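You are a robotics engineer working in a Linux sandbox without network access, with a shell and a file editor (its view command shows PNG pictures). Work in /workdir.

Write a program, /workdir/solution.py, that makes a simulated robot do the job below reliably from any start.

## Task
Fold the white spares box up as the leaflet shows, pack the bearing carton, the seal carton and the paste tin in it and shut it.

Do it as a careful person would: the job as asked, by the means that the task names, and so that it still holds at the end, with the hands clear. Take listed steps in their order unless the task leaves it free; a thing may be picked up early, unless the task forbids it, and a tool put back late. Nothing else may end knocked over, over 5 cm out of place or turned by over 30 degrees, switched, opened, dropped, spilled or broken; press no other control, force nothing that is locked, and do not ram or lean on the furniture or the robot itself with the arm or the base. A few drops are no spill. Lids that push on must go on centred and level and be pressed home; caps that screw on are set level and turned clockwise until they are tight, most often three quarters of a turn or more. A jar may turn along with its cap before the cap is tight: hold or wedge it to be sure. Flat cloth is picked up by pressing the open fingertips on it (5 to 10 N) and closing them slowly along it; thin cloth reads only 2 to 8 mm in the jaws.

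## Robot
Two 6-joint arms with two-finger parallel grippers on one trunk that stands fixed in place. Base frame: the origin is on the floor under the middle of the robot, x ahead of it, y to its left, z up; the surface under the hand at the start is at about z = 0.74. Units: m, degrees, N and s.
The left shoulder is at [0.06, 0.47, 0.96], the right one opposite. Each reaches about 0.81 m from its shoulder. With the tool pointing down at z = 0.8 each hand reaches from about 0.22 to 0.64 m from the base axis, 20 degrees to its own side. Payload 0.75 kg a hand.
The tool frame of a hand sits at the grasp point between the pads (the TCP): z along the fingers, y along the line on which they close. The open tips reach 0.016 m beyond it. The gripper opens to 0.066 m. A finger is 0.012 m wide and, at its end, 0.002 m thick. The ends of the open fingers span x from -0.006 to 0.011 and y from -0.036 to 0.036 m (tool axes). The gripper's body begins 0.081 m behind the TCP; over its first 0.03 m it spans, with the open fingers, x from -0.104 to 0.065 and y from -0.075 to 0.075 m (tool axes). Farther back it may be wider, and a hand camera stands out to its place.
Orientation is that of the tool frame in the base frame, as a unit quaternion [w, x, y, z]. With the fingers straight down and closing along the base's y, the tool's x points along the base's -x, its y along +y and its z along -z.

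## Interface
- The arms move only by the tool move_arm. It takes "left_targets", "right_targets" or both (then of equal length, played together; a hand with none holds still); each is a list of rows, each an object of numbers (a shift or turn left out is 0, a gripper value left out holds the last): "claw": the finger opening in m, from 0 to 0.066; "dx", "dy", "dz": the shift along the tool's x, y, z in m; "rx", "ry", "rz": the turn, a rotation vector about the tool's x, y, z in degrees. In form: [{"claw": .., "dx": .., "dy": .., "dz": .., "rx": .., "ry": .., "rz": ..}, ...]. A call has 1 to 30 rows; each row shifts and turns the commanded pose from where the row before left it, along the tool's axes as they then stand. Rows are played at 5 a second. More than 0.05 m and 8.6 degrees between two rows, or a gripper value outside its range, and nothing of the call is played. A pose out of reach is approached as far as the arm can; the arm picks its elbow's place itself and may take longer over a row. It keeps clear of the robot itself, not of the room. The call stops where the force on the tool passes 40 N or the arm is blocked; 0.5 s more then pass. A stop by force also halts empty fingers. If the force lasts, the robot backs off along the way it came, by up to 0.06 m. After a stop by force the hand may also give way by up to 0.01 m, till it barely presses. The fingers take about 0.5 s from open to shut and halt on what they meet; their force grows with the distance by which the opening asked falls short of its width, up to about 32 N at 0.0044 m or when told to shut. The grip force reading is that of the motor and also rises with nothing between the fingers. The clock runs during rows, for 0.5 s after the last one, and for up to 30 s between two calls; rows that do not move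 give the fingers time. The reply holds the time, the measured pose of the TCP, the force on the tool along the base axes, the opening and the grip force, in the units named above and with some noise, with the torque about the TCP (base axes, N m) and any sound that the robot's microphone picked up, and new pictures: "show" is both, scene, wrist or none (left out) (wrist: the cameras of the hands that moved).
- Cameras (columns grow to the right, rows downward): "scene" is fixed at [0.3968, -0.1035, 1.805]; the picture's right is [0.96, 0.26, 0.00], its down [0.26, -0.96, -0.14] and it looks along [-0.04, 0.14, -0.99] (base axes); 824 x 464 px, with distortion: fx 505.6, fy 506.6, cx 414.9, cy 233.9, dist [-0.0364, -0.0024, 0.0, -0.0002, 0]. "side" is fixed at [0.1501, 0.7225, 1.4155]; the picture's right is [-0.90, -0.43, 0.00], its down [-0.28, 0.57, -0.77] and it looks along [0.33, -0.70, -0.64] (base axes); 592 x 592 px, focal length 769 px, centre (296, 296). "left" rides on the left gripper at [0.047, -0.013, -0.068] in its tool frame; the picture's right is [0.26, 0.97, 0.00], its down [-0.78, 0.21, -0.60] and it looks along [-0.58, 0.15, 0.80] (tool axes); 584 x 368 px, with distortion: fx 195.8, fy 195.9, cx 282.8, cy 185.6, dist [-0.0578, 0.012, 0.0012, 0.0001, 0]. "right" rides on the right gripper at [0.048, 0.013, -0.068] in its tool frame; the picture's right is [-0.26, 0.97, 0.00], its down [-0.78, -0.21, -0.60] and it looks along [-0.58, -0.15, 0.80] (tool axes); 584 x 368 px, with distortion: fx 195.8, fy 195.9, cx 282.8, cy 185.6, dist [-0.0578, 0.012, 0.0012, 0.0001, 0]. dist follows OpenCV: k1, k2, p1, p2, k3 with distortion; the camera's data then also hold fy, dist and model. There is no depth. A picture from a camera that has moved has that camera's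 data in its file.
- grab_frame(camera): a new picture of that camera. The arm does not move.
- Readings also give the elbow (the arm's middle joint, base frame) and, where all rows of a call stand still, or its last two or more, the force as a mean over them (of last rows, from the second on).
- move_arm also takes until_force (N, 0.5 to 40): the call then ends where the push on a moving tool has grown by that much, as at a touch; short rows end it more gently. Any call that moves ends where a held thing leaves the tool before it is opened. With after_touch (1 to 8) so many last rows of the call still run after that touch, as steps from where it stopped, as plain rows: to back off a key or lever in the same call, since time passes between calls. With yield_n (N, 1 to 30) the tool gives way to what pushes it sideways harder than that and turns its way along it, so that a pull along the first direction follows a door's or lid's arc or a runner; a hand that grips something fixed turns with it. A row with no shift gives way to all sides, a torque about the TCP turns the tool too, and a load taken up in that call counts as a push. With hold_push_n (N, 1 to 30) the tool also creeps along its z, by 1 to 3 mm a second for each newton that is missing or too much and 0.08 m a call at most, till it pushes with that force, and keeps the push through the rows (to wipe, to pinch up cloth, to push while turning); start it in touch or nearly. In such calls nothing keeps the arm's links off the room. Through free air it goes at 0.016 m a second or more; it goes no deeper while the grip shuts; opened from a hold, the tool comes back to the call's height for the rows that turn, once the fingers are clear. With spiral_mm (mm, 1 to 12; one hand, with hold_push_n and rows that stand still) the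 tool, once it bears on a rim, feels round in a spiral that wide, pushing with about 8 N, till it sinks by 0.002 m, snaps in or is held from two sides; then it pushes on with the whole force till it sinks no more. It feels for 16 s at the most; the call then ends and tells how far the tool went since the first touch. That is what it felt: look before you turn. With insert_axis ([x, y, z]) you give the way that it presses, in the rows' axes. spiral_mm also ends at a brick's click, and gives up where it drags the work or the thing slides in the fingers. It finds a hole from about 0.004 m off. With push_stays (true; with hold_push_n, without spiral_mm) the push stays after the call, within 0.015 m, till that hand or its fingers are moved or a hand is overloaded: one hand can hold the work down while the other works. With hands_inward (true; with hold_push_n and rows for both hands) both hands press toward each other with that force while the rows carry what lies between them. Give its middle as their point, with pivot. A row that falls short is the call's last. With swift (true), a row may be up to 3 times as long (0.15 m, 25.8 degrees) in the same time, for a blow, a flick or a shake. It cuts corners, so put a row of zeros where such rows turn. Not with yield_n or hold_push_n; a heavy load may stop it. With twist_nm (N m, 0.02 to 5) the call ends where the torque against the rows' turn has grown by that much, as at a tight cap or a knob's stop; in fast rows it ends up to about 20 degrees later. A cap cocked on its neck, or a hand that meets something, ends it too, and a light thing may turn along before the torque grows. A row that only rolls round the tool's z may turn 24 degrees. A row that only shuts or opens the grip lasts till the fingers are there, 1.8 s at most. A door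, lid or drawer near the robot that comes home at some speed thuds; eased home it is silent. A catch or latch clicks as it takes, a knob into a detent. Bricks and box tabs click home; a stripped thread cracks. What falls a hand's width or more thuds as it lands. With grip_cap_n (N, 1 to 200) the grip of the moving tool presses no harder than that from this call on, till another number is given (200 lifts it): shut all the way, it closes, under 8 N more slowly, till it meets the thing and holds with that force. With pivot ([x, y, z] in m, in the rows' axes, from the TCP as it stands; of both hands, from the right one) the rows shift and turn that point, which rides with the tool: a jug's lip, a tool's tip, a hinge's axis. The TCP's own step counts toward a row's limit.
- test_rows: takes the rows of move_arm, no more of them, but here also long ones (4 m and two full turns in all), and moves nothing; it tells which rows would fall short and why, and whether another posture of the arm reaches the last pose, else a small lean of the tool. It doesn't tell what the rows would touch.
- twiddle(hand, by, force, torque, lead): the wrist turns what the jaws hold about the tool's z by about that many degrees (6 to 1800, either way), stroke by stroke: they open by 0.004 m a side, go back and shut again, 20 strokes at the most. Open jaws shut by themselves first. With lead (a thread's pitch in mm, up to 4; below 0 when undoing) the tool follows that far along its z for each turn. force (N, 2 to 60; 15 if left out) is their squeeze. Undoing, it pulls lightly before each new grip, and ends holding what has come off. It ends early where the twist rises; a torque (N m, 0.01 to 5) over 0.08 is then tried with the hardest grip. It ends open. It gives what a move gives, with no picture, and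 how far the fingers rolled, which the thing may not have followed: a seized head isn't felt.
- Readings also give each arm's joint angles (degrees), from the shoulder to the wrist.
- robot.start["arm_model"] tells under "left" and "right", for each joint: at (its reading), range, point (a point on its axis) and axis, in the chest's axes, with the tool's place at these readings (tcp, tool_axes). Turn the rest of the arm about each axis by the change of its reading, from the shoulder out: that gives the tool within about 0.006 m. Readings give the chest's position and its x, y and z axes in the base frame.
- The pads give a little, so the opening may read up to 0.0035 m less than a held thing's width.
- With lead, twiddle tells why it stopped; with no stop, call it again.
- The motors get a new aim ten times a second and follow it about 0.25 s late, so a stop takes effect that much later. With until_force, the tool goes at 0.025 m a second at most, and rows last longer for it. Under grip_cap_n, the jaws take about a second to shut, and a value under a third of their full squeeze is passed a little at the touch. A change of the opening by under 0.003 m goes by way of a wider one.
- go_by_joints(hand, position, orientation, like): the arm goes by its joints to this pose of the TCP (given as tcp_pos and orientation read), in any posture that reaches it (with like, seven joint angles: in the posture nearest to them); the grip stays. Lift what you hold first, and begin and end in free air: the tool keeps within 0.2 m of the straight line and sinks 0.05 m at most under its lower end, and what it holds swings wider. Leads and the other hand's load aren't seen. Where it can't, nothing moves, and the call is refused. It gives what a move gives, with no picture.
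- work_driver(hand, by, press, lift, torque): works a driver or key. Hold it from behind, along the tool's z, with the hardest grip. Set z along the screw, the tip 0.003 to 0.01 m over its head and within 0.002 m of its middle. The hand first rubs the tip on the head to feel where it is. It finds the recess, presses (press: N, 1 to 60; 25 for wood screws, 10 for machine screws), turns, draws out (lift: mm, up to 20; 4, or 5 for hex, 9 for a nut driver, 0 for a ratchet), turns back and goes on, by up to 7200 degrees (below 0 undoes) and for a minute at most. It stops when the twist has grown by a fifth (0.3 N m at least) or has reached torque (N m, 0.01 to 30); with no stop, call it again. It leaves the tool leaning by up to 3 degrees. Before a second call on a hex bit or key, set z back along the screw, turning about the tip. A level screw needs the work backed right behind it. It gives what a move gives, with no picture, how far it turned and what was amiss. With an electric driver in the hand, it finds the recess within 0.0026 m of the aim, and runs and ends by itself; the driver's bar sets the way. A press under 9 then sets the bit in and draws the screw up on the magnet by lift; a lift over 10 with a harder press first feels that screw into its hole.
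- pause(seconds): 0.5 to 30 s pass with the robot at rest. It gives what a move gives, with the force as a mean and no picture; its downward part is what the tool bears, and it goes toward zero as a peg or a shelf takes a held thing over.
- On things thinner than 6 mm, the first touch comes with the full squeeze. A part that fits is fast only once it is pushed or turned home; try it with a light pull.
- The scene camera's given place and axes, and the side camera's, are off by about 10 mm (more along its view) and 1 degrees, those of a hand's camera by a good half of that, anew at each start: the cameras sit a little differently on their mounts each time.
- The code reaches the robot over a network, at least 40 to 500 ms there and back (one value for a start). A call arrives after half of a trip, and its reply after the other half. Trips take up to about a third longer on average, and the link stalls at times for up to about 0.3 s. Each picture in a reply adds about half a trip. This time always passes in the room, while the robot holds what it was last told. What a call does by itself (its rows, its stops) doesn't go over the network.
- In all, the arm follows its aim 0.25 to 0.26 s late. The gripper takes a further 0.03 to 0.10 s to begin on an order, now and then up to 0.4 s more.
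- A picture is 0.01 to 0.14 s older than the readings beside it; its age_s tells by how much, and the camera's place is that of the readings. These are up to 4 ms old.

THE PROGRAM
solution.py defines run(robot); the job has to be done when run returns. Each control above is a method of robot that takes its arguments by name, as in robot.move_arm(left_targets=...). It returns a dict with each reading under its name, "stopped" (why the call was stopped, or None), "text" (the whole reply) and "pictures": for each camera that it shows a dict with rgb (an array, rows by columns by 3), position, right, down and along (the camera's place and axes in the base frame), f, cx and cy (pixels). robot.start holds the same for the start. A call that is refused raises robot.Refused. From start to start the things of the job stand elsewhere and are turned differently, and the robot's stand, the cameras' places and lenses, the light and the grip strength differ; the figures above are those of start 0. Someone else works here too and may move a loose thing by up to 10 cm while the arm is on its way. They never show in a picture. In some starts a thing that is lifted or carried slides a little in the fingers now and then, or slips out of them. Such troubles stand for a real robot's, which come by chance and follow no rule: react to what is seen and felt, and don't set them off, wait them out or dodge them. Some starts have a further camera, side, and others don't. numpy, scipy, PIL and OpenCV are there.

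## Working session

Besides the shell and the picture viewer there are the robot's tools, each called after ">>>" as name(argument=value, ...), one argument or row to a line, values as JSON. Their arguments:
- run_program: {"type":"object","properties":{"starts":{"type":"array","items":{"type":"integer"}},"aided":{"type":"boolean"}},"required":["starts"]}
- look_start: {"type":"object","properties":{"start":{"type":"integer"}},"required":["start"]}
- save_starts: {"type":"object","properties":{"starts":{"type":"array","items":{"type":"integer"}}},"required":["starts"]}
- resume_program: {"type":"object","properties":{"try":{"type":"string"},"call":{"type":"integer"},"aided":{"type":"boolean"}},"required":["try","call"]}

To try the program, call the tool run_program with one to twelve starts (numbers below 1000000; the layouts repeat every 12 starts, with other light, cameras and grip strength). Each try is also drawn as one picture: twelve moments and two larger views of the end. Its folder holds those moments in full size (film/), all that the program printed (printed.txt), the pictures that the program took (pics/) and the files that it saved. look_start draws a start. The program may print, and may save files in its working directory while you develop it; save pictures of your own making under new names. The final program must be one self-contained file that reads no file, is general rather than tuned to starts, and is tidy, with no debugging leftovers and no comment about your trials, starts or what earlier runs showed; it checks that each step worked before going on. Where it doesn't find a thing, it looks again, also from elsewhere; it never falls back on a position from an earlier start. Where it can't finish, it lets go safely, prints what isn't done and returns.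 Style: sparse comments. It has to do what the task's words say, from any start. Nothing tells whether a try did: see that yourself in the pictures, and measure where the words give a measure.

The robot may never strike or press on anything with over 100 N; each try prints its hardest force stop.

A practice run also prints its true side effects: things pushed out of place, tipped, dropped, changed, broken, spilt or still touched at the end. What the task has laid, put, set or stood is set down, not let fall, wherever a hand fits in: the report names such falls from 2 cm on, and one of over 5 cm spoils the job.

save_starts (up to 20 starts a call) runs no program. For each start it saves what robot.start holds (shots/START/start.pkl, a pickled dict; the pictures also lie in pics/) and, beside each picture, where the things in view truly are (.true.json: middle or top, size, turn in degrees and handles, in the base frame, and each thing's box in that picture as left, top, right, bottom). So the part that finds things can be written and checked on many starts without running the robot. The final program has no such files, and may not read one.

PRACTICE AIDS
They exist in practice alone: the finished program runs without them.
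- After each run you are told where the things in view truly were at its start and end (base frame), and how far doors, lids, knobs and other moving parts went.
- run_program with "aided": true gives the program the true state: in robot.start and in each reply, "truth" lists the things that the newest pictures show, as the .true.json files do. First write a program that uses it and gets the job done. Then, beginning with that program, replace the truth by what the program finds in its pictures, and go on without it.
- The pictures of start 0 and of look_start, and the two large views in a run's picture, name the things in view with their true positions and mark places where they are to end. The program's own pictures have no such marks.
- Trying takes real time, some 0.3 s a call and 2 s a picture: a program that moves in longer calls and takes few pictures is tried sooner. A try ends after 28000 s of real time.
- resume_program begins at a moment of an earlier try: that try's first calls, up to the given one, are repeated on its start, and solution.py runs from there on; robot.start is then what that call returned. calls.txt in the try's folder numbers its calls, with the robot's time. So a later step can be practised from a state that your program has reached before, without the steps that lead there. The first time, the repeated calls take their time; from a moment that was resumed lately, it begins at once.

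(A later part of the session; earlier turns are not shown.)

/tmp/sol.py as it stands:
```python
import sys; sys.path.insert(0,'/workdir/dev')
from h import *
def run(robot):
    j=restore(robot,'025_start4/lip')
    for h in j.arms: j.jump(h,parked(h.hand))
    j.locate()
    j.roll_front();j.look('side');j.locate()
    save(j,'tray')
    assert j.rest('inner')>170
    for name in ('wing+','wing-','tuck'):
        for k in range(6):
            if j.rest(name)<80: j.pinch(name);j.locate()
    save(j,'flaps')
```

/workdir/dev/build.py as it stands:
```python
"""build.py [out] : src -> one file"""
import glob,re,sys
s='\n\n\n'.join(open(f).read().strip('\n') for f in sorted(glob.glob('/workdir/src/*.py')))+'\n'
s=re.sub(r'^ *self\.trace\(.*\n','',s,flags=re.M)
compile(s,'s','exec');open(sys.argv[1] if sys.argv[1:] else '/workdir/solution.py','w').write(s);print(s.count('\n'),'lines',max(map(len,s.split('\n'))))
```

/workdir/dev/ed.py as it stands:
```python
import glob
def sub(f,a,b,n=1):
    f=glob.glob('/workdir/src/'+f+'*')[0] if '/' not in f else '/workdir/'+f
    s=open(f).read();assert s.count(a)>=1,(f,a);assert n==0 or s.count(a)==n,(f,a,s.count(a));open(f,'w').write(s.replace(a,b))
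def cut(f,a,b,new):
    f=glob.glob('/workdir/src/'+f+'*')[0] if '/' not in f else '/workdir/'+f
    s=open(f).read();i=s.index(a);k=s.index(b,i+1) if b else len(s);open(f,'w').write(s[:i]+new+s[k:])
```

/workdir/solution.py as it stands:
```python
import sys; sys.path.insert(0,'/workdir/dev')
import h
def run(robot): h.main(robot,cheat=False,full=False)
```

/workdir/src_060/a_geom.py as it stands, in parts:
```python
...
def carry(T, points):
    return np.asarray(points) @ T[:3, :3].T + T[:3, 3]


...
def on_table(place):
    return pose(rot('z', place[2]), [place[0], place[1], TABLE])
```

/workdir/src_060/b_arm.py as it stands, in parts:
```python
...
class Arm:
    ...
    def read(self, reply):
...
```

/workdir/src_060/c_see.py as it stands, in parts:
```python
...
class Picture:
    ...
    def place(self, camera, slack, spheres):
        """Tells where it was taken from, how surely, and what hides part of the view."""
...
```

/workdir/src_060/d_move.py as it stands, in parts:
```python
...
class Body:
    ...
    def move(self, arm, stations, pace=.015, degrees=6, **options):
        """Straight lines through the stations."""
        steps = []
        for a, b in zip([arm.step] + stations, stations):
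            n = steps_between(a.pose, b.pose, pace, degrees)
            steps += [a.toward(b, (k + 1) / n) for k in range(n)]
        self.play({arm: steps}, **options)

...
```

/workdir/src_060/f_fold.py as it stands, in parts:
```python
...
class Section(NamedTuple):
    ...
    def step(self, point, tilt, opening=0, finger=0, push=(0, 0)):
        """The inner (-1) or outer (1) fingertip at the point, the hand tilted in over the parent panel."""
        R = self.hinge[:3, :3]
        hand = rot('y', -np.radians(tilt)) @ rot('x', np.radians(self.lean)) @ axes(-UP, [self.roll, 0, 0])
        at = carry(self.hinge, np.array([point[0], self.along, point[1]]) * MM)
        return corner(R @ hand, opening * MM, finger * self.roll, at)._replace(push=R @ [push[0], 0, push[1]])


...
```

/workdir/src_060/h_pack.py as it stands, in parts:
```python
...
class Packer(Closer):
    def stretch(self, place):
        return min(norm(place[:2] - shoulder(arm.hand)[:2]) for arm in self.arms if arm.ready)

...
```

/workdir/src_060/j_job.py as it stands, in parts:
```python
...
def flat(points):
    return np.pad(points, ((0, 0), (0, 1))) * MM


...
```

```bash
cd /workdir && cat src/f_fold.py
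```

```text
# ---------------------------------------------------------------- folding

FLAP = {'side': 50.5, 'wing': 41.9, 'tuck': 42.5, 'inner': 51.5}
ALONG = {'side+': (-60, -30, 0, 30, 60), 'side-': (-60, -30, 0, 30, 60), 'wing-': (-10, 15, 40),
         'wing+': (10, -15, -40), 'tuck': (-45, 0, 45), 'inner': (-12, 0, 12)}
SIDES = ('side-', 'side+')
HALF = CARD / MM / 2
LEANS = range(-40, 41, 10)
UNDER_FRONT = ((114, -.5, -36, 0), (101, 0, -36, 0), (92, 15, -38, 1), (78, 30, -44, 1),
               (58, 42, -48, 2), (40, 56, -48, 2), (36, 70, -48, 3), (38, 82, -48, 4))
OVER_FRONT = (((7, 54), -48, 20, (-4, 0)), ((-3, 72), -50, 32, (-3, 0)), ((-16, 79), -50, 44, (-3, 0)),
              ((-29, 68), -42, 46, (-2, -3)), ((-35, 53), -25, 44, (-2, -4)), ((-36, 38), -8, 41, (-1, -5)),
              ((-32, 23), -4, 35, (0, -7)), ((-24, 12), -2, 27, (0, -7)), ((-7, 11), 0, 8.5, (0, -5)))


def outside(radius, angle):
    """A point on a flap's outer face, in the cross section of its crease."""
    return radius * heading(angle) + HALF * heading(angle - 90)


def moment(angle, rest):
    return .0058 * np.clip(angle - rest, 0, 9 + .4 * angle)


class Section(NamedTuple):
    """A cross section of a crease, and how a hand stands in it. Lengths in mm, outward and up from the crease."""
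    hinge: np.ndarray
    along: float
    lean: float
    roll: float

    @property
    def cost(self):
        return .3 * abs(self.lean) + .015 * self.lean ** 2 + .05 * abs(self.along)

    def step(self, point, tilt, opening=0, finger=0, push=(0, 0)):
        """The inner (-1) or outer (1) fingertip at the point, the hand tilted in over the parent panel."""
        R = self.hinge[:3, :3]
        hand = rot('y', -np.radians(tilt)) @ rot('x', np.radians(self.lean)) @ axes(-UP, [self.roll, 0, 0])
        at = carry(self.hinge, np.array([point[0], self.along, point[1]]) * MM)
        return corner(R @ hand, opening * MM, finger * self.roll, at)._replace(push=R @ [push[0], 0, push[1]])


def span(length, foot, tilt, angle):
    """The opening at which the outer finger meets a flap while the inner one stands `foot` inside the crease."""
    inner = np.array([-foot, HALF + 2 * heading(tilt)[1]])
    if angle - tilt > 85:
        return (HALF - inner @ heading(angle - 90)) / heading(angle - tilt)[1]
    return (outside(length, angle) - inner) @ heading(tilt - 5)


def pinch_path(length, rest, top, goal, foot):
    """Where the inner finger stands, and the tilts, openings and angles of a flap that is pinched and tilted up."""
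    first = -3.2 if rest < 35 else 5
    foot = min(foot, 62 - span(length, 0, first, rest))
    tilts = np.linspace(first, top, 5)
    across = length * heading(rest - first)[1] + foot * (heading(tilts)[1] - heading(first)[1])
    angles = tilts + np.degrees(np.arcsin(np.minimum(across / length, .93)))
    last = goal if rest > 55 else min(goal, top + 84) if rest > 25 else angles[-1]
    return foot, [(t, span(length, foot, t, a), a) for t, a in zip(np.r_[tilts, top], np.r_[angles, last])]


def stroke_steps(section, length, rest, goal, tilt):
    """The outer finger's pad hooks a flap's edge and takes it up; then its tip lays it over."""
    def at(angle, back=(0, 0)):
        bite = min(np.interp(angle, [100, 150], [14, 9]), outside(length, angle)[1] - 1)
        point = outside(length - 1.5, angle) - bite * heading(max(angle, 85 + tilt)) + back
        extra = np.interp(angle, [135, 160], [0, .35])
        force = (.85 * moment(angle, rest) + extra) / ((length - bite * (angle > 90)) * MM)
        push = force * (heading(angle + 90) if angle > 90 else heading(180) / heading(angle)[1])
        return section.step(point, tilt, np.interp(angle, [80, 150], [66, 16]), 1, push)

    return [at(rest, (7, 25)), at(rest, (7, 0))] + [at(a) for a in np.linspace(rest, goal, 13)]


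class Folder(Watcher):
    def hinge(self, name):
        H = on_table(self.place) @ crease(name)
        return H @ pose(p=[-.00325, 0, 0]) if name == 'inner' else H

    def rest(self, name):
        return bend(self.angles, name)

    def sections(self, name, alongs=None):
        return [Section(self.hinge(name), *way) for way in product(alongs or ALONG[name], LEANS, (1, -1))]

    def pinch(self, name, goal=172):
        """One finger holds the blank down beside the crease, the other takes the flap up by its edge."""
        length, rest, plans = FLAP[name.strip('+-')], self.rest(name), []
        firm = self.firm = rest < 3.5 or (rest < 11 and not self.firm)
        for top in (40, 33, 26) if rest > 55 else (33, 30, 26) if firm else (47, 40, 33, 26):
            foot, path = pinch_path(length, rest, top, goal, 8 if firm else 44)
            plans += [Plan(s.cost - top, [s.step((-foot, HALF), t, o, -1) for t, o, _ in path], (s, foot, path))
                      for s in self.sections(name)]
        plan, _ = self.choose(name, plans, self.card(family(name)))
        arm, (section, foot, path) = plan.arm, plan.detail
        self.trace(name, arm, section[1:], foot, path[-1])

        def at(tilt, opening, up=-1, force=17, inward=0, out=0):
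            return section.step((out - foot, HALF + up), tilt, opening, -1, (-inward, -force))

        def nip(tilt, opening, squeeze=8 if rest < 25 else 5):
            return at(tilt, opening, force=force, inward=4).opened((opening - squeeze) * MM)

        first, width, _ = path[0]
        wide, force, out = min(66, width + 4), 17, 4 * (rest > 8)
        self.travel(arm, at(first, wide, 12 + length * heading(rest)[1], 0, out=out))
        self.peek(arm)
        self.move(arm, [at(first, wide, 2, 0, out=out), at(first, wide, force=0), at(first, wide)], pace=.005)
        self.move(arm, [nip(first, width).pressing(17)] * 4 + [nip(first, width)] * 2,
                  grip_cap_n=12 if firm else 5.5 if rest < 25 else 7)
        self.trace(name, arm)
        for k in range(4):
            (t0, o0, a0), (t1, o1, _) = path[k:k + 2]
            force -= np.clip(norm(arm.force) - 28, 0, 3)
            n = int(max((t1 - t0) / (1 if firm else 2), (o0 - o1) / 2)) + 1
            self.move(arm, [nip(t, o) for t, o in np.linspace((t0, o0), (t1, o1), n + 1)[1:]],
                      grip_cap_n=12 if firm else 5.5 if a0 < 35 else 7)
            self.trace(name, arm)
        top, last, _ = path[-1]
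        if last + 3 < arm.opening / MM < span(length, foot, top, top + 52):
            self.move(arm, [nip(top, o, 2.5) for o in np.arange(last, arm.opening / MM, 3.05)[::-1]], grip_cap_n=200)
            self.trace(name, arm)
        force = 9 - np.clip(norm(arm.force) - 27, 0, 6)
        self.move(arm, [arm.step._replace(push=.65 * arm.step.push)] * 2)
        back = [at(t, min(66, o + 2), 0, force, force / 3 - 2) for t, o, _ in path[4:0:-1]] + [at(first, 66, 4, 0)]
        self.glide(arm, back[:1], pace=.008)
        self.glide(arm, back[1:], pace=.008, grip_cap_n=200)
        self.angles[name] = min(90, 2 * rest + 10)

    def stroke(self, name):
        """Lays a side over, so far that it springs back to upright, while the other hand holds the floor."""
        length, rest = FLAP['side'], self.rest(name)
        goal = 162 if rest < 75 else 166
        plans = [Plan(s.cost + abs(tilt), stroke_steps(s, length, rest, goal, tilt))
                 for s in self.sections(name) for tilt in (0, -12)]
        away = -np.sign(PANELS[name][1][0])
        spots = [(away * x, y, 0, .1 * x) for x in (0, 40) for y in (-60, 0, 60)]
        plan, hold = self.choose(name, plans, self.card(family(name)), spots, self.card(**{name: 150}))
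        arm, steps = plan.arm, plan.steps
        self.trace(name, arm, goal)
        self.press(hold, 16)
        self.travel(arm, steps[0])
        self.peek(arm)
        self.glide(arm, steps[1:3], pace=.005)
        self.glide(arm, steps[3:], pace=.004)
        self.trace(name, arm)
        for _ in range(4):
            short = arm.tip[2, 3] - arm.step.pose[2, 3]
            if short < .001 or norm(arm.force) > 31:
                break
            self.move(arm, [arm.step._replace(push=arm.step.push - min(5, 1 + short / MM) * UP)])
            self.trace(name, arm)
        self.move(arm, [s.pressing(0) for s in steps[:6:-1] + [steps[7].raised(.04)]], pace=.01)
        self.angles.update(zip(family(name), (86, -36, -36)))
        self.park(arm)
        self.release(hold.arm)

    def fold_ear(self, name):
        """Grips an ear from above and turns it about its crease while the other hand holds the blank."""
        side, rest = PANELS[name][0], self.rest(name)

        def at(angle, azimuth, lean, roll):
            ear = folded(self.place, {side: self.rest(side), name: angle})[name] @ crease(name)
            R = aim(azimuth, lean, 0) @ aim(azimuth, 0, 0).T @ axes(-UP, roll * ear[:3, 2])
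            return Step(pose(R, ear[:3, 3] + .05 * ear[:3, 0] + .009 * UP), 0.)

        ways = [(*lean, roll) for lean in [(0, 0)] + list(product((-50, 50), (4, 8, 12))) for roll in (1, -1)]
        plans = [Plan(3 * way[1] - goal, [at(a, *way) for a in np.linspace(rest, goal, 13)], (way, goal))
                 for way, goal in product(ways, np.minimum([169, 168, 167], rest + np.array([250, 120, 75])))]
        end = -np.sign(PANELS[name][1][1])
        spots = [(x, end * y, 0, .1 * y) for x in (-40, 0, 40)
                 for y in (45, 110)[:1 if self.rest('front') > 8 and end > 0 else 2]]
        if self.rest('front') < 8:
            spots += [(x, y, 0, 25) for x in (-65, 0, 50) for y in (110, 165)]
        plan, hold = self.choose(name, plans, self.card(), spots)
        arm, steps, (way, goal) = plan.arm, plan.steps, plan.detail
        self.trace(name, arm, way, goal)
        self.press(hold, 14)
        self.travel(arm, steps[0].opened(.04))
        self.settle(arm, .002, 2)
        self.glide(arm, [steps[0]] * 3)
        self.move(arm, steps[1:])
        self.trace(name, arm)
        self.move(arm, steps[-1:] * 8 + [at(a, *way) for a in np.linspace(goal, min(.6 * goal, 91), 7)])
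        self.glide(arm, [arm.step.opened(.035)] * 3)
        self.move(arm, [arm.step.raised(.045)])
        self.angles[name] = .56 * goal
        self.park(arm)
        self.release(hold.arm)

    def roll_front(self):
        """Raises the front wall from below, rolls the inner wall over the ears and nips it till its tabs click."""
        def steps(s):
            under = [s.step(radius * heading(angle) + [HALF, 0], tilt, push=force * heading(angle + 90))
                     for radius, angle, tilt, force in UNDER_FRONT]
            over = [s.step(point, tilt, opening, -1, push) for point, tilt, opening, push in OVER_FRONT]
            return [s.step((116, 30), -36)] + under + over

        presses, plans = self.presses(), []
        for s in self.sections('front', (-35, -25, 25, 35)) if presses else ():
            way = steps(s)
            gaps = apart(balls(self.left, way[-1].pose, way[-1].claw)[1], np.array([p.balls for p in presses])).min(1)
            costs = [p.cost for p in presses] + 1000 * np.maximum(0, .035 - gaps) + 1000 * (gaps < .012)
            if s.roll > 0 and costs.min() < 1000:
                plans.append(Plan(s.cost + costs.min(), way, presses[np.argmin(costs)]))
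        swept = [(T, half + .008) for top, inner in ((1, 23), (10, 40), (20, 60), (45, 45))
                 for T, half in self.card(set(PANELS) - {'inner'}, front=90, top=top, inner=inner)]
        spots = [(x, y, 0, .4 * abs(x - 30) - .3 * y) for x in (-30, 0, 15, 30, 45) for y in (-50, -40, -30, -20)]
        plan, hold = self.choose('front wall', plans, self.card(family('front')), spots, swept, [self.left])
        arm, self.clicks, self.presses_since_rolling = plan.arm, 0, 0
        self.trace('front', arm, 0)
        self.press(hold, 17)
        self.travel(arm, plan.steps[0])
        self.peek(arm)
        for k in range(1, 18, 4):
            self.glide(arm, plan.steps[k:k + 4])
            self.trace('front', arm, full=True)
        self.grip(arm, .0085)
        self.release(hold.arm)
        self.press_top(plan.detail, arm)
        self.move(arm, [arm.step.raised(.06)])
        self.angles.update(dict(front=89.5, top=85, inner=94) if self.clicks else dict(front=55, top=30, inner=65))

    def presses(self):
        B, plans = on_table(self.place), []
        for along, lean, tilt, roll in product((-.07, -.055, .055, .07), range(-45, 46, 5), (0, 9, 17), (90, -90)):
            R = B[:3, :3] @ rot('x', np.radians(tilt)) @ aim(0, lean, roll)
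            steps = [Step(pose(R, carry(B, [along, .079, z])), 0.) for z in (.055, .095)]
            plans.append(Plan(.3 * abs(lean) + .8 * tilt, steps))
        return self.rank(self.right, plans, self.card(front=90, top=90, inner=90))

    def press_top(self, plan, nipper=None):
        """Presses on the top of the front wall, which sinks its tabs into their slots."""
        B, arm = on_table(self.place), plan.arm
        y = carry(inv(B), nipper.tip[:3, 3])[1] + nipper.opening / 2 - .0065 if nipper else .0775
        step = plan.steps[0].shifted((y - .079) * B[:3, 1])
        self.trace('top', arm, y * 1000)
        self.travel(arm, step.raised(.03).shifted(-.1 * B[:3, 1]))
        self.move(arm, [step.raised(.03), step.raised(.01)])
        self.settle(arm)
        self.trace('top', arm, full=True)
        for force in (0, 8, 14, 19, 23, 26, 29, 32):
            if norm(arm.force) < 32:
                self.move(arm, [step.pressing(force)] * 2, pace=.004)
            self.trace('top', arm, full=True)
            for claw in (.013, .007) if nipper and force > 20 and self.clicks < 2 else ():
                self.grip(nipper, claw)
            if self.clicks > 1 or arm.tip[2, 3] < step.pose[2, 3] - .005:
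                break
        if nipper:
            self.move(nipper, [nipper.step.pressing(0).opened(.03)] * 3)
        while norm(arm.force) < 29 and force < 34 and arm.tip[2, 3] > step.pose[2, 3] - .005:
            force += 3
            self.move(arm, [step.pressing(force)] * 3)
            self.trace('top', arm, full=True)
        self.release(arm)
        self.move(arm, [arm.step.shifted(-.1 * B[:3, 1])])

    def lock_front(self):
        if self.rest('front') < 84:
            return self.roll_front()
        plan, _ = self.choose('front wall', self.presses(), self.card())
        self.travel(plan.arm, plan.steps[1])
        self.peek(plan.arm)
        self.press_top(plan)
        self.presses_since_rolling += 1

    def slide(self, place):
        """Takes the blank to another place by a side that stands up."""
        motions = [blend(on_table(self.place), on_table(place), s) @ inv(on_table(self.place))
                   for s in np.linspace(0, 1, 7)]
        plans = []
        for name in SIDES:
            rest = self.rest(name)
            for s in self.sections(name) if rest > 26 else ():
                step = s.step(36 * heading(rest + .1 * (90 - rest)), max(-47, .8 * (rest - 90)))
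                plans.append(Plan(s.cost - rest, [step._replace(pose=M @ step.pose) for M in motions],
                                  min(45, rest) * MM))
        plan, _ = self.choose('box', plans, [])
        arm, first, last, wide = plan.arm, plan.steps[0], plan.steps[-1], plan.detail
        self.trace('slide', arm, place * [1000, 1000, 57.3])
        self.travel(arm, first.opened(wide).shifted(-.035 * first.pose[:3, 2]))
        self.peek(arm)
        self.track(arm, [first.opened(wide)], pace=.009)
        self.glide(arm, [first, first, first.raised(.002)])
        self.move(arm, [s.raised(.002) for s in plan.steps], pace=.006, degrees=2)
        self.settle(arm, .002, 2)
        self.trace('slide', arm)
        self.move(arm, [last] + [last.opened(wide)] * 3 + [last.opened(wide).shifted(-.04 * last.pose[:3, 2])])
        self.place = place
```

```bash
cd /workdir && cat src/g_lid.py src/h_pack.py
```

```text
# ---------------------------------------------------------------- the lid

UNDER_BACK = ((66, 19, 1), (53, 18, 2), (45, 24, 3), (39, 45, 3), (36, 70, 3), (38, 88, 5))
BEHIND_LID = ((130, 41, 72, 50, 0, 0, 0), (45, 41, 72, 50, 0, 0, 0), (12, 41, 72, 50, 0, 3, 0),
              (0, 41, 72, 50, 0, 6, 0), (0, 41, 72, 52, 35, 6, 0), (0, 40, 90, 52, 90, 6, 0),
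              (0, 40, 90, 31, 90, 5, 0), (3, 40, 90, 31, 90, 0, 0), (2, 40, 90, 23, 90, 4, 2),
              (1, 40, 90, 17, 90, 5, 5), (0, 40, 90, 13, 90, 4, 10))
BEFORE_TUCK = ((15, 40, 0), (2, 40, 0), (20, 45, 0), (20, 80, 0), (4, 72, 0), (-13, 57, 4))


def on_lid(back, lid, radius):
    return 51.5 * heading(back) + outside(radius, back + lid)


class Closer(Folder):
    def lid_slope(self):
        return self.rest('back') + self.rest('lid')

    def tops(self):
        """Spots on the packed spares, by which the box can be held down."""
        tops = [(item.berth[:3, 3] + item.size[2] * UP) / MM for item in self.items]
        return [(x, y, z, .2 * abs(x) + .5 * abs(y - 10)) for x, y, z in tops]

    def lift_lid(self):
        """Turns the lid up by a wing, so that it springs back to well above the table."""
        def at(angle):
            return folded(self.place, {'lid': angle})['lid']

        plans, rest = [], self.lid_slope()
        for m, lean, roll in product((1, -1), (30, 38, 46), (1, -1)):
            inward = np.radians(self.rest('wing+' if m > 0 else 'wing-') - 87)
            grip = pose(rot('x', np.radians(lean)) @ rot('y', -m * inward) @ axes(-UP, [roll, 0, 0]),
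                        [m * (.084 - .025 * inward), -.21, .026])
            plans.append(Plan(0, [Step(at(a) @ grip, 0.) for a in np.linspace(rest, 64, 7)]
                              + [Step(at(32) @ grip, 0.)]))
        plan, hold = self.choose('lid', plans, self.card(), self.tops(), self.card(lid=64), [self.right])
        arm, steps = plan.arm, plan.steps
        self.trace('lid', arm, 0)
        self.press(hold, 18)
        self.travel(arm, steps[0].opened(.04))
        self.glide(arm, [steps[0]] * 3)
        self.move(arm, steps[:7], pace=.006)
        self.trace('lid', arm, full=True)
        self.move(arm, steps[5:3:-1] + steps[7:], pace=.006)
        self.glide(arm, [arm.step.opened(.03)] * 3)
        self.move(arm, [arm.step.shifted(-.05 * arm.step.pose[:3, 2])])
        self.angles['lid'] = 25
        self.park(arm)
        self.release(hold.arm)

    def raise_back(self):
        """Gets under the lid, stands it up, and goes on down to the back wall and raises that."""
        def steps(s):
            first = self.lid_slope()
            under = min(50, (on_lid(0, first, 152.5)[1] - 4) / heading(65)[1]) * heading(65)
            edge = [on_lid(.12 * (a - first), a - .12 * (a - first), 152.5) - under for a in np.linspace(first, 65, 4)]
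            lid = [(point, 0, 0) for point in [edge[0] + [55, 0]] + edge + [on_lid(9, 68, 70)]]
            wall = [(radius * heading(angle) + [HALF, 0], force, angle) for radius, angle, force in UNDER_BACK]
            return [s.step(point, -48, push=f * heading(a + 90)) for point, f, a in lid + wall]

        plans = [Plan(s.cost, steps(s), s) for s in self.sections('back', (0,))]
        plan, hold = self.choose('back wall', plans, self.card(family('back')), self.tops(), self.card(back=88, lid=27),
                                 [self.right])
        arm, steps = plan.arm, plan.steps
        self.trace('lid', arm, plan.detail[1:])
        self.press(hold, 18)
        self.travel(arm, steps[0])
        self.move(arm, steps[1:6], pace=.006)
        self.trace('lid', arm, full=True)
        for step in steps[6:]:
            self.track(arm, [step])
            self.trace('lid', arm, full=True)
        self.move(arm, [plan.detail.step((out, 38), -48) for out in (5, 60, 170)], pace=.008)
        self.angles.update(back=40, lid=37)
        self.park(arm)
        self.release(hold.arm)

    def shut(self):
        """One hand backs the front wall, then steers the tuck in; the other takes the back wall and the lid over."""
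        def over(finger):
            B, steps = on_table(self.place), []
            for back, z, azimuth, lean, roll, push, down in BEHIND_LID:
                R = B[:3, :3] @ aim(azimuth, lean, 90 * (finger - 1) - roll)
                step = corner(R, .062, finger, carry(B, np.array([0, -83 - back, z]) * MM), B[:3, 1])
                steps.append(step._replace(push=push * B[:3, 1] - down * UP))
            return steps

        def steer(s):
            return [s.step((out, z), -40, push=(-push, 0)) for out, z, push in BEFORE_TUCK]

        plan, _ = self.choose('lid', [Plan(0, over(m)) for m in (1, -1)], self.card(family('back')))
        stop, _ = self.choose('front wall', [Plan(s.cost, steer(s)) for s in self.sections('front', (0,))], self.card())
        self.trace('lid', plan.arm, 0)
        self.travel(stop.arm, stop.steps[0].raised(.03))
        self.peek(stop.arm)
        self.move(stop.arm, stop.steps[:1])
        self.move(stop.arm, stop.steps[1:2], pace=.004)
        arm = plan.arm
        self.travel(arm, plan.steps[0])
        self.move(arm, plan.steps[1:2])
        for part in (plan.steps[2:4], plan.steps[4:6], plan.steps[6:8]):
            self.track(arm, part)
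            self.trace('lid', arm, full=True)
        self.move(stop.arm, stop.steps[2:5], pace=.005)
        self.trace('lid', stop.arm, full=True)
        self.track(stop.arm, stop.steps[5:], pace=.003)
        self.trace('lid', stop.arm, full=True)
        for step in plan.steps[8:10]:
            self.track(arm, [step])
            self.trace('lid', arm, full=True)
        self.move(stop.arm, stop.steps[3:4])
        self.trace('lid', stop.arm, full=True)
        self.glide(arm, plan.steps[10:], pace=.005)
        self.trace('lid', arm, full=True)
        self.release(arm)
        self.move(arm, [arm.step.shifted(on_table(self.place)[:3, :3] @ [0, -.06, .06])])
        self.angles.update(back=89, lid=92, tuck=88)

    def work_lid(self):
        (self.shut if self.lid_slope() > 60 else self.raise_back if self.lid_slope() > 10 else self.lift_lid)()


# ---------------------------------------------------------------- the spares

BERTHS = np.array([(0, -36, 0), (-35, 19, 0), (37, 21, 0)]) * MM
TRAY_AND_LID = np.array([(-90, -370, 0), (90, -370, 0), (90, 100, 0), (-90, 100, 0)]) * MM


class Packer(Closer):
    def stretch(self, place):
        return min(norm(place[:2] - shoulder(arm.hand)[:2]) for arm in self.arms if arm.ready)

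    def spot(self, item, picture, middle, reach):
        def convincing(least):
            expected = item.place is not None and norm((place - item.place)[:2]) < .008
            return score > least - .2 * expected

        score, place = item.sight(picture, self.table, middle, reach, on_card=False)
        card = np.float32(blank_outline(self.place)[:, :2])
        if cv2.pointPolygonTest(card, tuple(map(float, middle[:2])), True) > -reach:
            other, there = item.sight(picture, self.table, middle, reach, on_card=True)
            if other > score:
                score, place = other, there
        self.trace('see', None, item.name, score, place)
        seen = convincing(.62 if reach > .04 else .55)
        if not seen and item.carried and reach < .2:
            score, place = item.sight_underside(picture, middle, reach)
            self.trace('see', None, item.name, -score, place)
            seen = convincing(.75)
        if seen:
            item.place, item.berth = place, inv(on_table(self.place)) @ on_table(place)
            item.packed = abs(item.berth[0, 3]) < .075 and -.055 < item.berth[1, 3] < .065
        return seen

    def find(self, item):
        """Looks for a spare where it was last seen, then all over the table."""
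        def close_look(place, reach):
            try:
                return self.spot(item, self.view(np.r_[place[:2], TABLE + .02], far=.17 + reach), place, reach)
            except OutOfReach:
                return False

        if item.place is not None and (self.rehearsing or close_look(item.place, .11)):
            return
        self.withdraw()
        if self.spot(item, self.scene(), self.place, .6) and close_look(item.place, .05):
            return
        for y in (0, .3, .15, -.2, -.45):
            for x in (-.08, .12):
                if close_look(carry(on_table(self.place), [x, y, 0]), .13) and close_look(item.place, .04):
                    return
        item.place = None
        raise Failed(f'the {item.name} is nowhere to be seen')

    def grasps(self, item):
        """The best grasps at each lean of each hand. Only if there are no others may they brush the leaflet."""
        def leaning(lean):
            for more, roll, play in product(range(0, 360, 20 if item.is_round else 90), (0, 180), (.022, .012)):
                R, width = aim(np.degrees(item.place[2]) + more, lean, roll), item.size[0 if more % 180 else 1]
                tip = np.r_[item.place[:2] + .007 * R[:2, 2], TABLE + .0035 + .005 * heading(lean)[1]]
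                yield Plan(.3 * lean - 900 * play + 30 * (width > item.size[1]),
                           [Step(pose(R, tip), min(WIDE, width + play))], width)

        for brush in (0, .012, .024):
            room = self.room(item, brush)
            found = [grasp for arm, lean in product(self.arms, range(0, 49, 8)) if arm.ready
                     for grasp in self.rank(arm, list(leaning(lean)), self.card(), standing(self.card()), room)[:4]]
            if found:
                break
        return found

    def way_to_take(self, item, goals, level):
        """The steps, if there are any, from the best grasp to the best of the goals (x, y, yaw, cost)."""
        found, card, room, grasps = [], self.card(), self.room(item), self.grasps(item)
        for arm in self.arms:
            plans = []
            for grasp, (*goal, cost) in product([g for g in grasps if g.arm is arm], goals):
                T = pose(p=level * UP) @ on_table(goal) @ inv(on_table(item.place)) @ grasp.steps[0].pose
                plans.append(Plan(grasp.cost + cost + abs(wrap(goal[2] - item.place[2])),
                                  [Step(T, min(WIDE, grasp.detail + .011))], (grasp, np.array(goal))))
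            found += self.rank(arm, plans, card, standing(card), room)[:30:6]
        blocks = [(T, half + .007) for T, half in room] + standing(card)
        for plan in sorted(found, key=lambda p: p.cost):
            grasp, goal = plan.detail
            way = self.route(plan.arm, item, grasp.steps[0], plan.steps[0], blocks)
            if way:
                return plan._replace(steps=grasp.steps + way + plan.steps, detail=(grasp.detail, goal))

    def route(self, arm, item, start, end, blocks):
        """Steps that carry a spare across, round what is tall and no higher than they have to."""
        foot = carry(inv(start.pose) @ on_table(item.place), item.foot())
        a, b, chord = arm.joints(start.pose), arm.joints(end.pose), (end.pose - start.pose)[:3, 3]
        heights, best = np.arange(.01, .25, .01), (np.inf, None)
        for bulge, early in product((0, .07, -.07, .14, -.14, .21, -.21), (0, .3, -.3)):
            shares = np.linspace(0, 1, int(max((norm(chord) + 2 * abs(bulge)) / .012, np.abs(b - a).max() / .12)) + 2)
            aside = bulge * unit(np.cross(chord, UP) + 1e-9)
            way = np.array([pose(arm.true(a + (s + early * arc) * (b - a))[:3, :3],
                                 start.pose[:3, 3] + s * chord + arc * aside)
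                            for s, arc in zip(shares, np.sin(np.pi * shares))])
            spheres = balls(arm, way, np.full(len(way), end.claw - .011))[1]
            feet = np.array([carry(T, foot) for T in way])
            tight = np.array([((distance(spheres + h * UP, blocks) - RADII).min(1) < .002)
                              | (distance(feet + h * UP, blocks).min(1) < .014)
                              | (feet[..., 2].min(1) + h < TABLE + .036) for h in heights])
            lifts = maximum_filter1d((tight.T * heights).max(1) + .01, 5)
            if lifts.max() < best[0] and not tight[-1].any():
                steps = [Step(T, 0.).raised(lift) for T, lift in zip(way, lifts)]
                beyond, off = sum(not arm.reaches(s.pose) for s in steps), sum(self.table.inside(way[:, :3, 3]) < .02)
                if beyond < 4:
                    best = min(best, (lifts.max() + .02 * (beyond + off), steps), key=lambda b: b[0])
            if best[0] < .085:
                break
        return best[1]

    def take(self, item, plan):
        arm, (grasp, *way, end), (width, goal) = plan.arm, plan.steps, plan.detail
        self.trace(item.name, arm, item.place * [1000, 1000, 57.3], goal * [1000, 1000, 57.3], np.degrees(np.arccos(-grasp.pose[2, 2])), 1000 * np.ptp([s.pose[2, 3] for s in plan.steps]))
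        self.park(self.other(arm))
        self.travel(arm, grasp.raised(.035))
        was = item.place
        if not self.spot(item, self.glance(arm), was, .03) or norm((item.place - was)[:2]) > .008 or (
                not item.is_round and abs(np.sin(item.place[2] - was[2])) > .15):
            raise Stopped(f'the {item.name} is not where it was')
        grasp = grasp.shifted(np.r_[(item.place - was)[:2], 0])
        self.track(arm, [grasp])
        self.grip(arm, 0., grip_cap_n=200)
        self.trace(item.name, arm)
        if abs(arm.opening - width + .001) > .005:
            raise Stopped(f'the {item.name} is not in the fingers')
        self.carrying, item.carried = arm, True
        try:
            self.move(arm, way, pace=.009)
            if arm.opening < width - .008:
                raise Stopped(f'the {item.name} slipped out')
            self.track(arm, [end.opened(0.).raised(-.001)], pace=.005)
        except Stopped:
            item.place = np.r_[arm.tip[:2, 3], 0]
            raise
        self.trace(item.name, arm)
        self.carrying, item.place = None, goal
        self.grip(arm, end.claw)
        self.move(arm, [end.raised(.08)], pace=.008)
        self.find(item)

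    def put_aside(self, item, used, suits=lambda goal: True):
        """Sets a spare down off the used part of the table, at best within easy reach."""
        spots = np.array([(x, y, TABLE + .01) for x, y in product(XS[::4], YS[::4])
                          if x > .25 and self.stretch((x, y)) < .69])
        room = np.min([read_map(away_from(used), spots) - norm(item.ring()[0]) - .018, self.table.inside(spots) - .04,
                       self.table.clear(spots) - .04,
                       distance(spots, self.spares_but(item) + self.table.boards) - .045], 0)
        cost = (30 * norm(spots[:, :2] - item.place[:2], axis=1) + 600 * np.maximum(0, .025 - room)
                + 40 * (np.abs(spots[:, 1]) > .65) + [200 * max(0, abs(self.stretch(spot) - .42) - .12) for spot in spots])
        free = [k for k in np.argsort(cost) if room[k] > 0][:400]
        for first in range(0, len(free), 16):
            goals = [(*spots[k, :2], item.place[2] + yaw, cost[k]) for k in free[first:first + 16]
                     for yaw in np.radians(range(0, 360, 30))]
            plan = self.way_to_take(item, goals, 0)
            if plan and suits(plan.detail[1]):
                return self.take(item, plan)
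        raise OutOfReach(f'no arm can move the {item.name}')

    def berths(self, item):
        others = self.spares_but(item)
        goals = [(x + u, y + v, self.place[2] + np.radians(yaw), np.hypot(u, v) / MM + 25 * k)
                 for k, (x, y, _) in enumerate(carry(on_table(self.place), BERTHS))
                 for u, v in product((-.005, 0, .005), repeat=2)
                 for yaw in range(0, 360, 30 if item.is_round else 90)]
        return [goal for goal in goals if distance(carry(on_table(goal), item.foot()) + .01 * UP, others).min() > .004]

    def handy(self, item, place):
        was, item.place = item.place, place
        plan, item.place = self.way_to_take(item, self.berths(item), CARD), was
        return plan is not None

    def pack(self, item):
        """Puts a spare into the box or, failing that, to a place from which it can be packed."""
        self.find(item)
        if not item.packed:
            plan = self.way_to_take(item, self.berths(item), CARD)
            if plan:
                return self.take(item, plan)
            self.put_aside(item, covered(cells(carry(on_table(self.place), TRAY_AND_LID))),
                           lambda goal: self.handy(item, goal))

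    def handle_one(self, items, act):
        """Acts on the first of these spares that can be got at, since one may bar the way to another."""
        for item in items[:-1]:
            with suppress(OutOfReach):
                return act(item)
        act(items[-1])
```

```bash
cd /workdir && cat src/j_job.py
```

```text
# ---------------------------------------------------------------- the job

# For each step: where the box lies best for the arms (x, y, yaw) and how far from there will do,
# between the arms or, where the table doesn't reach there, before the right one.
BENCHES = ({'sides': ((.405, -.035, 3), (.035, .05, 16)), 'ears': ((.382, -.025, 3), (.016, .022, 9)),
            'front': ((.405, -.025, 3), (.022, .022, 8)), 'wing+': ((.42, -.035, 2), (.045, .05, 12)),
            'wing-': ((.425, -.03, 8), (.03, .05, 7)), 'lid': ((.415, -.02, 1), (.025, .035, 7))},
           {'sides': ((.38, -.16, -26), (.025, .025, 8)), 'ears': ((.375, -.175, -26), (.016, .016, 6)),
            'front': ((.376, -.16, -29), (.018, .022, 5)), 'wing+': ((.41, -.14, -15), (.045, .05, 14)),
            'wing-': ((.425, -.13, -10), (.03, .04, 7)), 'lid': ((.42, -.125, -11), (.022, .025, 5))})
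RADIANS = np.array([1, 1, np.pi / 180])
FINGER_ROOM = {'sides': list(product((-150, 150), range(-60, 61, 30))), 'ears': [(0, 0)],
               'front': [(x, 215) for x in range(-50, 51, 25)],
               'wing+': [(140, -230), (140, -200)], 'wing-': [(-140, -230), (-140, -200)],
               'lid': [(0, -345), (0, -375)]}
MUST_BEAR = [(-70, -60), (-70, 40), (70, 60), (0, 145), (-70, -260)]
VIEWS = {'left': [(0, 120, 130, 10, 0, -50), (90, 110, 50, 15, 40, 0), (-70, 110, 60, 20, -50, -90),
                  (-60, -60, 50, 40, 0, -130), (80, -60, 50, 40, 0, 30), (60, 60, 70, 30, -30, 100),
                  (-30, 150, 40, 5, 0, 40)],
         'right': [(0, -150, 130, 10, 0, -50), (90, -260, 50, 15, 40, 0), (-70, -250, 60, 20, -50, -90),
                   (-60, 60, 50, 40, 0, -130), (80, 60, 50, 40, 0, 30), (80, -110, 60, 25, -40, 100),
                   (-60, -110, 40, 5, 0, 40)]}


def flat(points):
    return np.pad(points, ((0, 0), (0, 1))) * MM


class Job(Packer):
    def __init__(self, robot):
        super().__init__(robot)
        self.items, self.angles = spares(), {}
        self.firm, self.presses_since_rolling = False, 0

    def look_around(self):
        """The scene camera's pictures, first with both arms out of the way, and a picture from each hand."""
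        for arm in self.arms:
            self.jump(arm, withdrawn(arm.hand))
            arm.at_rest = True
        scenes, others = [], []
        for arm in self.arms:
            self.jump(arm, lookout(arm.hand))
            scenes.append(self.look('scene'))
            others.append(self.look(arm.hand))
            self.jump(arm, withdrawn(arm.hand))
        return [self.look('scene')] + scenes, others

    def sight_blank(self):
        for _ in range(2):
            scenes, others = self.look_around()
            for picture in scenes + others:
                self.place = fit_blank(scenes[0], fit_blank(picture, find_blank(picture)))
                if align(scenes[0], self.place) > .4:
                    self.scene_pose = scenes[0].pose
                    return scenes
        raise Failed('the flat box is nowhere to be seen')

    def survey(self):
        self.take_stock(self.sight_blank())
        for arm in self.arms:
            if norm(self.place[:2] - shoulder(arm.hand)[:2]) < .72:
                self.calibrate(arm)
        self.anchor()
        self.take_stock(self.look_around()[0])
        for item in self.items:
            if item.place is None:
                self.find(item)
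                self.table.forget(item)
        self.benches = min(BENCHES, key=lambda benches: norm(benches['sides'][0][:2] - self.place[:2]))

    def take_stock(self, scenes):
        for picture in scenes:
            picture.pose = self.scene_pose
        self.table = Tabletop(scenes, self.place)
        for item in self.items:
            if any(self.spot(item, picture, self.place, .6) for picture in scenes):
                self.table.forget(item)

    def anchor(self):
        """Shifts the frame that the scene camera set so that it agrees with the arms."""
        bases = [arm.errors[9:11] for arm in self.arms if arm.ready]
        shift = np.mean(bases, 0)
        for xy in bases + [self.place[:2], self.scene_pose[:2, 3]]:
            xy -= shift

    def calibrate(self, arm):
        for _ in range(3):
            views = self.study(arm)
            self.park(arm)
            place, share = find_box(self.scene(), self.place, self.angles)
            self.trace('cal', None, '%s %d' % (arm.hand[0], views), share, place - self.place)
            if share > .5 and not near(place, self.place, .007):
                self.place, _ = measure([self.scene()], place, self.angles, 'floor')
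            elif views >= 4:
                arm.ready = True
                return
            arm.errors = np.zeros(21)
            arm.step = Step(arm.tip, WIDE)
        raise Failed(f'the {arm.hand} hand cannot see the blank well enough')

    def study(self, arm):
        """Learns from views of the blank where the fingertips and the hand's camera truly are."""
        B, s = on_table(self.place), SIDE[arm.hand]
        lying = np.all([m * EDGE_POINTS[:, 0] < .087 for m, name in zip((-1, 1), SIDES) if self.rest(name) > 2]
                      + [EDGE_POINTS[:, 2] > 0], 0) | (EDGE_POINTS[:, 1] < -.138)
        points, along = carry(B, EDGE_POINTS[lying]), EDGE_ALONG[lying] @ B[:3, :3].T
        card = [(T, half + .02) for T, half in self.card()]
        views, finger_views = [], []
        for x, y, z, lean, skew, roll in VIEWS[arm.hand]:
            plans = []
            for more, inward, up, over in product(range(lean, 51, 5), (1, .6, .2), (0, 25, 50), (0, 100, 200)):
                p = carry(B, np.array([x * inward, y - s * over, z + up]) * MM)
                step = Step(pose(aim(bearing(arm, p) + s * skew, more, s * (roll + skew)), p), WIDE)
                plans.append(Plan(more - 30 * inward + up + over, [step]))
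            for plan in self.rank(arm, plans, card, card)[:1]:
                self.travel(arm, plan.steps[0])
                self.move(arm, plan.steps * 2)
                picture = self.look(arm.hand)
                if arm.mount is None:
                    arm.mount = inv(forward(arm.hand, arm.q) @ TIP) @ picture.given
                learn(arm, picture, points, along, views, finger_views)
        return len(views)

    def rim(self):
        frames = folded((0, 0, 0), self.angles)
        outlines = [carry(frames[name], flat(outline)) for name, (*_, outline) in PANELS.items()]
        return np.concatenate([np.linspace(o, np.roll(o, 1, 0), 4, endpoint=False).reshape(-1, 3)
                               for o in outlines]) * [1, 1, 0]

    def in_the_way(self, points):
        """For each spare, whether it is too near to any of the points (second last axis)."""
        loose = [[] if item.place is None or item.packed else [item.block(self.place)] for item in self.items]
        return np.array([distance(points + .005 * UP, blocks).min(-1) < .014 for blocks in loose])

    def best_place(self, bench, act=None):
        """Near the bench, with the box well on the table and clear of all that stands there."""
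        (x, y, yaw), slack = self.benches[bench]
        offsets = np.array(list(product(np.arange(-.06, .061, .01), np.arange(-.06, .061, .01), range(-15, 16, 3))))
        places = (offsets + [x, y, yaw]) * RADIANS
        frames = np.array([on_table(p) for p in places])

        def spread(points):
            return points @ np.swapaxes(frames[:, :3, :3], 1, 2) + frames[:, None, :3, 3]

        around = spread(np.r_[self.rim(), flat(FINGER_ROOM[bench])])
        cost = (((offsets / slack) ** 2).sum(1) + .4 * self.in_the_way(around).sum(0)
                + (np.maximum(0, .012 - self.table.inside(spread(flat(MUST_BEAR))).min(1)) / .008) ** 2
                + (np.maximum(0, .012 - self.table.clear(around).min(1)) / .005) ** 2)
        tried = []
        for k in np.argsort(cost):
            if len(tried) < 60 and all(norm((offsets[k] - other) / [.018, .018, 5]) > 1 for other in tried):
                if act is None or all(self.feasible(act, places[k] + [u, v, 0])
                                      for u, v in product((-.005, .005), repeat=2)):
                    return places[k]
                tried.append(offsets[k])
        raise Failed('there is no place where the arms can get at the box')

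    def feasible(self, act, place):
        was, self.place, self.rehearsing = self.place, place, True
        try:
            act()
        except (Rehearsed, OutOfReach) as outcome:
            return isinstance(outcome, Rehearsed)
        finally:
            self.place, self.rehearsing = was, False

    def clear_away(self, item, way, points):
        used = np.any([covered(cells(blank_outline(p))) for p in (*way, self.benches['sides'][0] * RADIANS)], 0)
        for bench, (place, _) in self.benches.items():
            place = place * RADIANS
            used |= covered(cells(carry(on_table(place), TRAY_AND_LID)))
            points = np.r_[points, carry(on_table(place), flat(FINGER_ROOM[bench]))]
        used[tuple(np.int32(cells(points) + .5).T[::-1])] = True
        self.find(item)
        self.put_aside(item, used)

    def achieve(self, what, done, act, part='floor', bench=None, tries=4):
        """Acts and looks, again and again, till a step is done."""
        why, awkward = '', None
        for _ in range(tries):
            if done():
                return
            if bench:
                self.bring(bench, awkward)
            try:
                act()
            except OutOfReach as trouble:
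                if awkward and not bench:
                    raise
                why, awkward = f' ({trouble})', act
                self.trace('see', None, 'TROUBLE ' + what + why, 0)
            except Stopped as trouble:
                why = f' ({trouble})'
                self.trace('see', None, 'TROUBLE ' + what + why, 0)
                self.back_off()
            self.check(part)
        if not done():
            raise Failed(what + why)

    def see_to(self, what, wanting, act, bench=None):
        self.achieve(what, lambda: not wanting(), lambda: self.handle_one(wanting(), act), bench=bench, tries=12)

    def check(self, part):
        for _ in range(2):
            try:
                return self.locate(part)
            except Stopped:
                self.back_off()
        self.locate(part)

    def bring(self, bench, act=None):
        """Slides the box to its bench, or near there to where an awkward step can be done, and clears the way first."""
        place = self.place if act and self.feasible(act, self.place) else self.best_place(bench, act)
        within = (.006, .006, 2) if act else self.benches[bench][1]

        def there():
            return norm((self.place - place) / RADIANS / within, np.inf) < 1 or (act and self.feasible(act, self.place))

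        def way():
            return np.linspace(self.place, self.place if there() else place, 16)

        def swept():
            frames = [on_table(p) for p in way()[2:]]
            return np.concatenate([carry(B, self.rim()) for B in frames] + [carry(frames[-1], flat(FINGER_ROOM[bench]))])

        with suppress(OutOfReach):
            self.see_to('a spare is in the way', lambda: list(compress(self.items, self.in_the_way(swept()))),
                        lambda item: self.clear_away(item, way(), swept()))
        if not there():
            name = max(SIDES, key=self.rest) if max(map(self.rest, SIDES)) > 8 else SIDES[int(self.place[0] < .38)]
            self.achieve('no side is up',
                         lambda: self.rest(name) > 52 or self.feasible(lambda: self.slide(place), self.place),
                         lambda: self.raise_side(name), name, tries=10)
            self.achieve('the box is not within reach', there, lambda: self.slide(place), name)

    def raise_side(self, name):
        (self.stroke if self.rest(name) > 11 and self.feasible(lambda: self.stroke(name), self.place)
         else self.pinch)(name)

    def fold_sides(self):
        self.bring('sides')
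        if not all(arm.ready for arm in self.arms):
            for arm in self.arms:
                self.calibrate(arm)
        for name in SIDES[::-1]:
            self.achieve('a side is flat', lambda: self.rest(name) > 11, lambda: self.pinch(name), name, 'sides', 8)
            self.achieve('a side is not up', lambda: self.rest(name) > 82, lambda: self.stroke(name), name, 'sides', 6)

    def fold_ears(self):
        for name in ('front ear+', 'front ear-', 'back ear+', 'back ear-'):
            self.check(name)
            self.achieve('an ear is not in', lambda: self.rest(name) > (80 if 'front' in name else 87),
                         lambda: self.fold_ear(name), name, 'ears', 7)

    def fold_front(self):
        self.achieve('the inner wall is flat', lambda: self.rest('inner') > 3.5,
                     lambda: self.pinch('inner'), 'inner', 'ears', 9)
        self.achieve('the front wall is not locked',
                     lambda: self.rest('front') > 84 and self.clicks + self.presses_since_rolling > 1,
                     self.lock_front, 'front', 'front', 7)

    def fold_lid(self):
        for name in ('wing+', 'wing-'):
            self.achieve('a lid wing is not up', lambda: self.rest(name) > 91, lambda: self.pinch(name), name, name, 14)
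        self.achieve('the lid flap is not up', lambda: self.rest('tuck') > 55,
                     lambda: self.pinch('tuck', 124), 'tuck', 'lid', 10)
        self.check('front')
        self.fold_front()

    def pack_all(self):
        self.see_to('a spare is not packed', lambda: [item for item in self.items[::-1] if not item.packed], self.pack,
                    'lid')

    def close(self):
        self.achieve('the lid is not shut', lambda: self.rest('back') > 76 and self.lid_slope() > 174, self.work_lid,
                     'lid', 'lid', 10)


def run(robot):
    job = Job(robot)
    steps = {'finding the things': job.survey, 'folding the sides up': job.fold_sides,
             'turning the ears in': job.fold_ears,
             'locking the front wall': job.fold_front, 'folding the lid': job.fold_lid,
             'packing the spares': job.pack_all,
             'shutting the box': job.close}
    for k, step in enumerate(steps.values()):
        try:
            step()
        except (Failed, robot.Refused, ValueError, cv2.error) as trouble:
            job.leave()
            print(f'Not done: {", ".join(list(steps)[k:])}. Reason: {trouble}.')
            return
```

```bash
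cd /workdir && cat dev/wrap.py && dev/py - <<'EOF'
from ed import *
sub('f_','self.move(arm, [arm.step._replace(push=.65 * arm.step.push)] * 2)','self.move(arm, [arm.step._replace(push=.65 * arm.step.push)] * 2, easing=True)')
EOF
python3 dev/build.py /tmp/sol.py && awk 'length>120{print FILENAME": "FNR": "length": "$0}' /tmp/sol.py; python3 -m pyflakes /tmp/sol.py; python3 -m pycodestyle --max-line-length=120 /tmp/sol.py | head
```

```text
import tokenize,io,glob,ast
W=120
for f in sorted(glob.glob('/workdir/src/*.py')):
    s=open(f).read();ref=ast.dump(ast.parse(s));skip=set()
    while 1:
        L=s.split('\n');long=[i for i,l in enumerate(L) if len(l)>W and 'self.trace' not in l and l not in skip]
        if not long: break
        i=long[0];stack=[];c=[];prev=None
        for t in tokenize.generate_tokens(io.StringIO(s).readline):
            if t.start[0]==i+1 and stack and prev.end[0]==i+1 and prev.string not in '([{':
                kind={'for':0,'if':1,'or':1,'and':1,'else':1,'+':3,'-':3,'&':3}.get(t.string) if L[i][t.end[1]:t.end[1]+1]==' ' else None
                if prev.string==',': kind=2
                col=t.start[1]
                if kind is not None and col<=W+1 and stack[-1]+len(L[i])-col<=W: c.append((len(stack)*4+kind-col/40,col,stack[-1]))
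            if t.type==tokenize.OP and t.string in '([{': stack.append(t.end[1])
            if t.type==tokenize.OP and t.string in ')]}': stack.pop()
            prev=t
        if not c: skip.add(L[i]);print('HAND',f[13:16],L[i]);continue
        _,col,ind=min(c);L[i]=L[i][:col].rstrip()+'\n'+' '*ind+L[i][col:]
        if ind>60: print('UGLY',f[13:16],'\n'+L[i])
        s='\n'.join(L)
    assert ast.dump(ast.parse(s))==ref;open(f,'w').write(s)
2304 lines 123
/tmp/sol.py: 1975: 123:                 + 40 * (np.abs(spots[:, 1]) > .65) + [200 * max(0, abs(self.stretch(spot) - .42) - .12) for spot in spots])
/tmp/sol.py: 2236: 121:             return np.concatenate([carry(B, self.rim()) for B in frames] + [carry(frames[-1], flat(FINGER_ROOM[bench]))])
python3.13: No module named pyflakes
python3.13: No module named pycodestyle
```

```bash
cd /workdir && grep -n "easing=True" src/*.py && dev/py - <<'EOF'
from ed import *
sub('h_p','''        cost = (30 * norm(spots[:, :2] - item.place[:2], axis=1) + 600 * np.maximum(0, .025 - room)
                + 40 * (np.abs(spots[:, 1]) > .65) + [200 * max(0, abs(self.stretch(spot) - .42) - .12) for spot in spots])
''','''        cost = (30 * norm(spots[:, :2] - item.place[:2], axis=1) + 600 * np.maximum(0, .025 - room)
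                + 40 * (np.abs(spots[:, 1]) > .65)
                + [200 * max(0, abs(self.stretch(spot) - .42) - .12) for spot in spots])
''')
sub('j_','''            frames = [on_table(p) for p in way()[2:]]
            return np.concatenate([carry(B, self.rim()) for B in frames] + [carry(frames[-1], flat(FINGER_ROOM[bench]))])
''','''            frames = [on_table(p) for p in way()[2:]]
            fingers = carry(frames[-1], flat(FINGER_ROOM[bench]))
            return np.concatenate([carry(B, self.rim()) for B in frames] + [fingers])
''')
sub('j_','''    steps = {'finding the things': job.survey, 'folding the sides up': job.fold_sides,
             'turning the ears in': job.fold_ears,
             'locking the front wall': job.fold_front, 'folding the lid': job.fold_lid,
             'packing the spares': job.pack_all,
             'shutting the box': job.close}
''','''    steps = {'finding the things': job.survey,
             'folding the sides up': job.fold_sides,
             'turning the ears in': job.fold_ears,
             'locking the front wall': job.fold_front,
             'folding the lid': job.fold_lid,
             'packing the spares': job.pack_all,
             'shutting the box': job.close}
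''')
EOF
python3 dev/build.py /tmp/sol.py && awk 'length>120{print FILENAME": "FNR": "length": "$0}' /tmp/sol.py
python3 - <<'EOF'
import ast,re,collections
s=open('/tmp/sol.py').read();t=ast.parse(s)
words=collections.Counter(re.findall(r'[A-Za-z_]\w*',s))
for n in ast.walk(t):
    names=[]
    if isinstance(n,(ast.FunctionDef,ast.ClassDef)): names=[n.name]
    if isinstance(n,(ast.Import,ast.ImportFrom)): names=[(a.asname or a.name) for a in n.names]
    for x in names:
        if words[x]<2: print('unused',x)
for n in t.body:
    if isinstance(n,ast.Assign):
        for x in ast.walk(n.targets[0]):
            if isinstance(x,ast.Name) and words[x.id]<2: print('unused const',x.id)
for f in ast.walk(t):
    if isinstance(f,ast.FunctionDef):
        st={x.id for x in ast.walk(f) if isinstance(x,ast.Name) and isinstance(x.ctx,ast.Store)}|{a.arg for a in f.args.args}
        ld={x.id for x in ast.walk(f) if isinstance(x,ast.Name) and isinstance(x.ctx,ast.Load)}
        u=st-ld-{'_','self'}
        if u: print(f.name,u)
print([l for l in s.split('\n') if 'trace' in l or 'open(' in l or 'print' in l])
print(re.findall(r'\n\n\n\n',s))
EOF
```

```text
src/e_plan.py:182:        self.move(arm, [step, step.raised(.004), step.raised(.03)], easing=True)
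src/f_fold.py:125:        self.move(arm, [arm.step._replace(push=.65 * arm.step.push)] * 2, easing=True)
2308 lines 120
unused run
anchor {'xy'}
['    """A thing to be packed, known by its size and its print."""', '        """As sight, but for a plain face with a sharp edge all round: a spare that has fallen may lie on its print."""', '            print(f\'Not done: {", ".join(list(steps)[k:])}. Reason: {trouble}.\')']
[]
```

```bash
cd /workdir && python3 dev/build.py && cp solution.py dev/solution_061.py && cp -r src src_061 && python3 -c "import solution" && rm -rf __pycache__
```

```text
2308 lines 120
```

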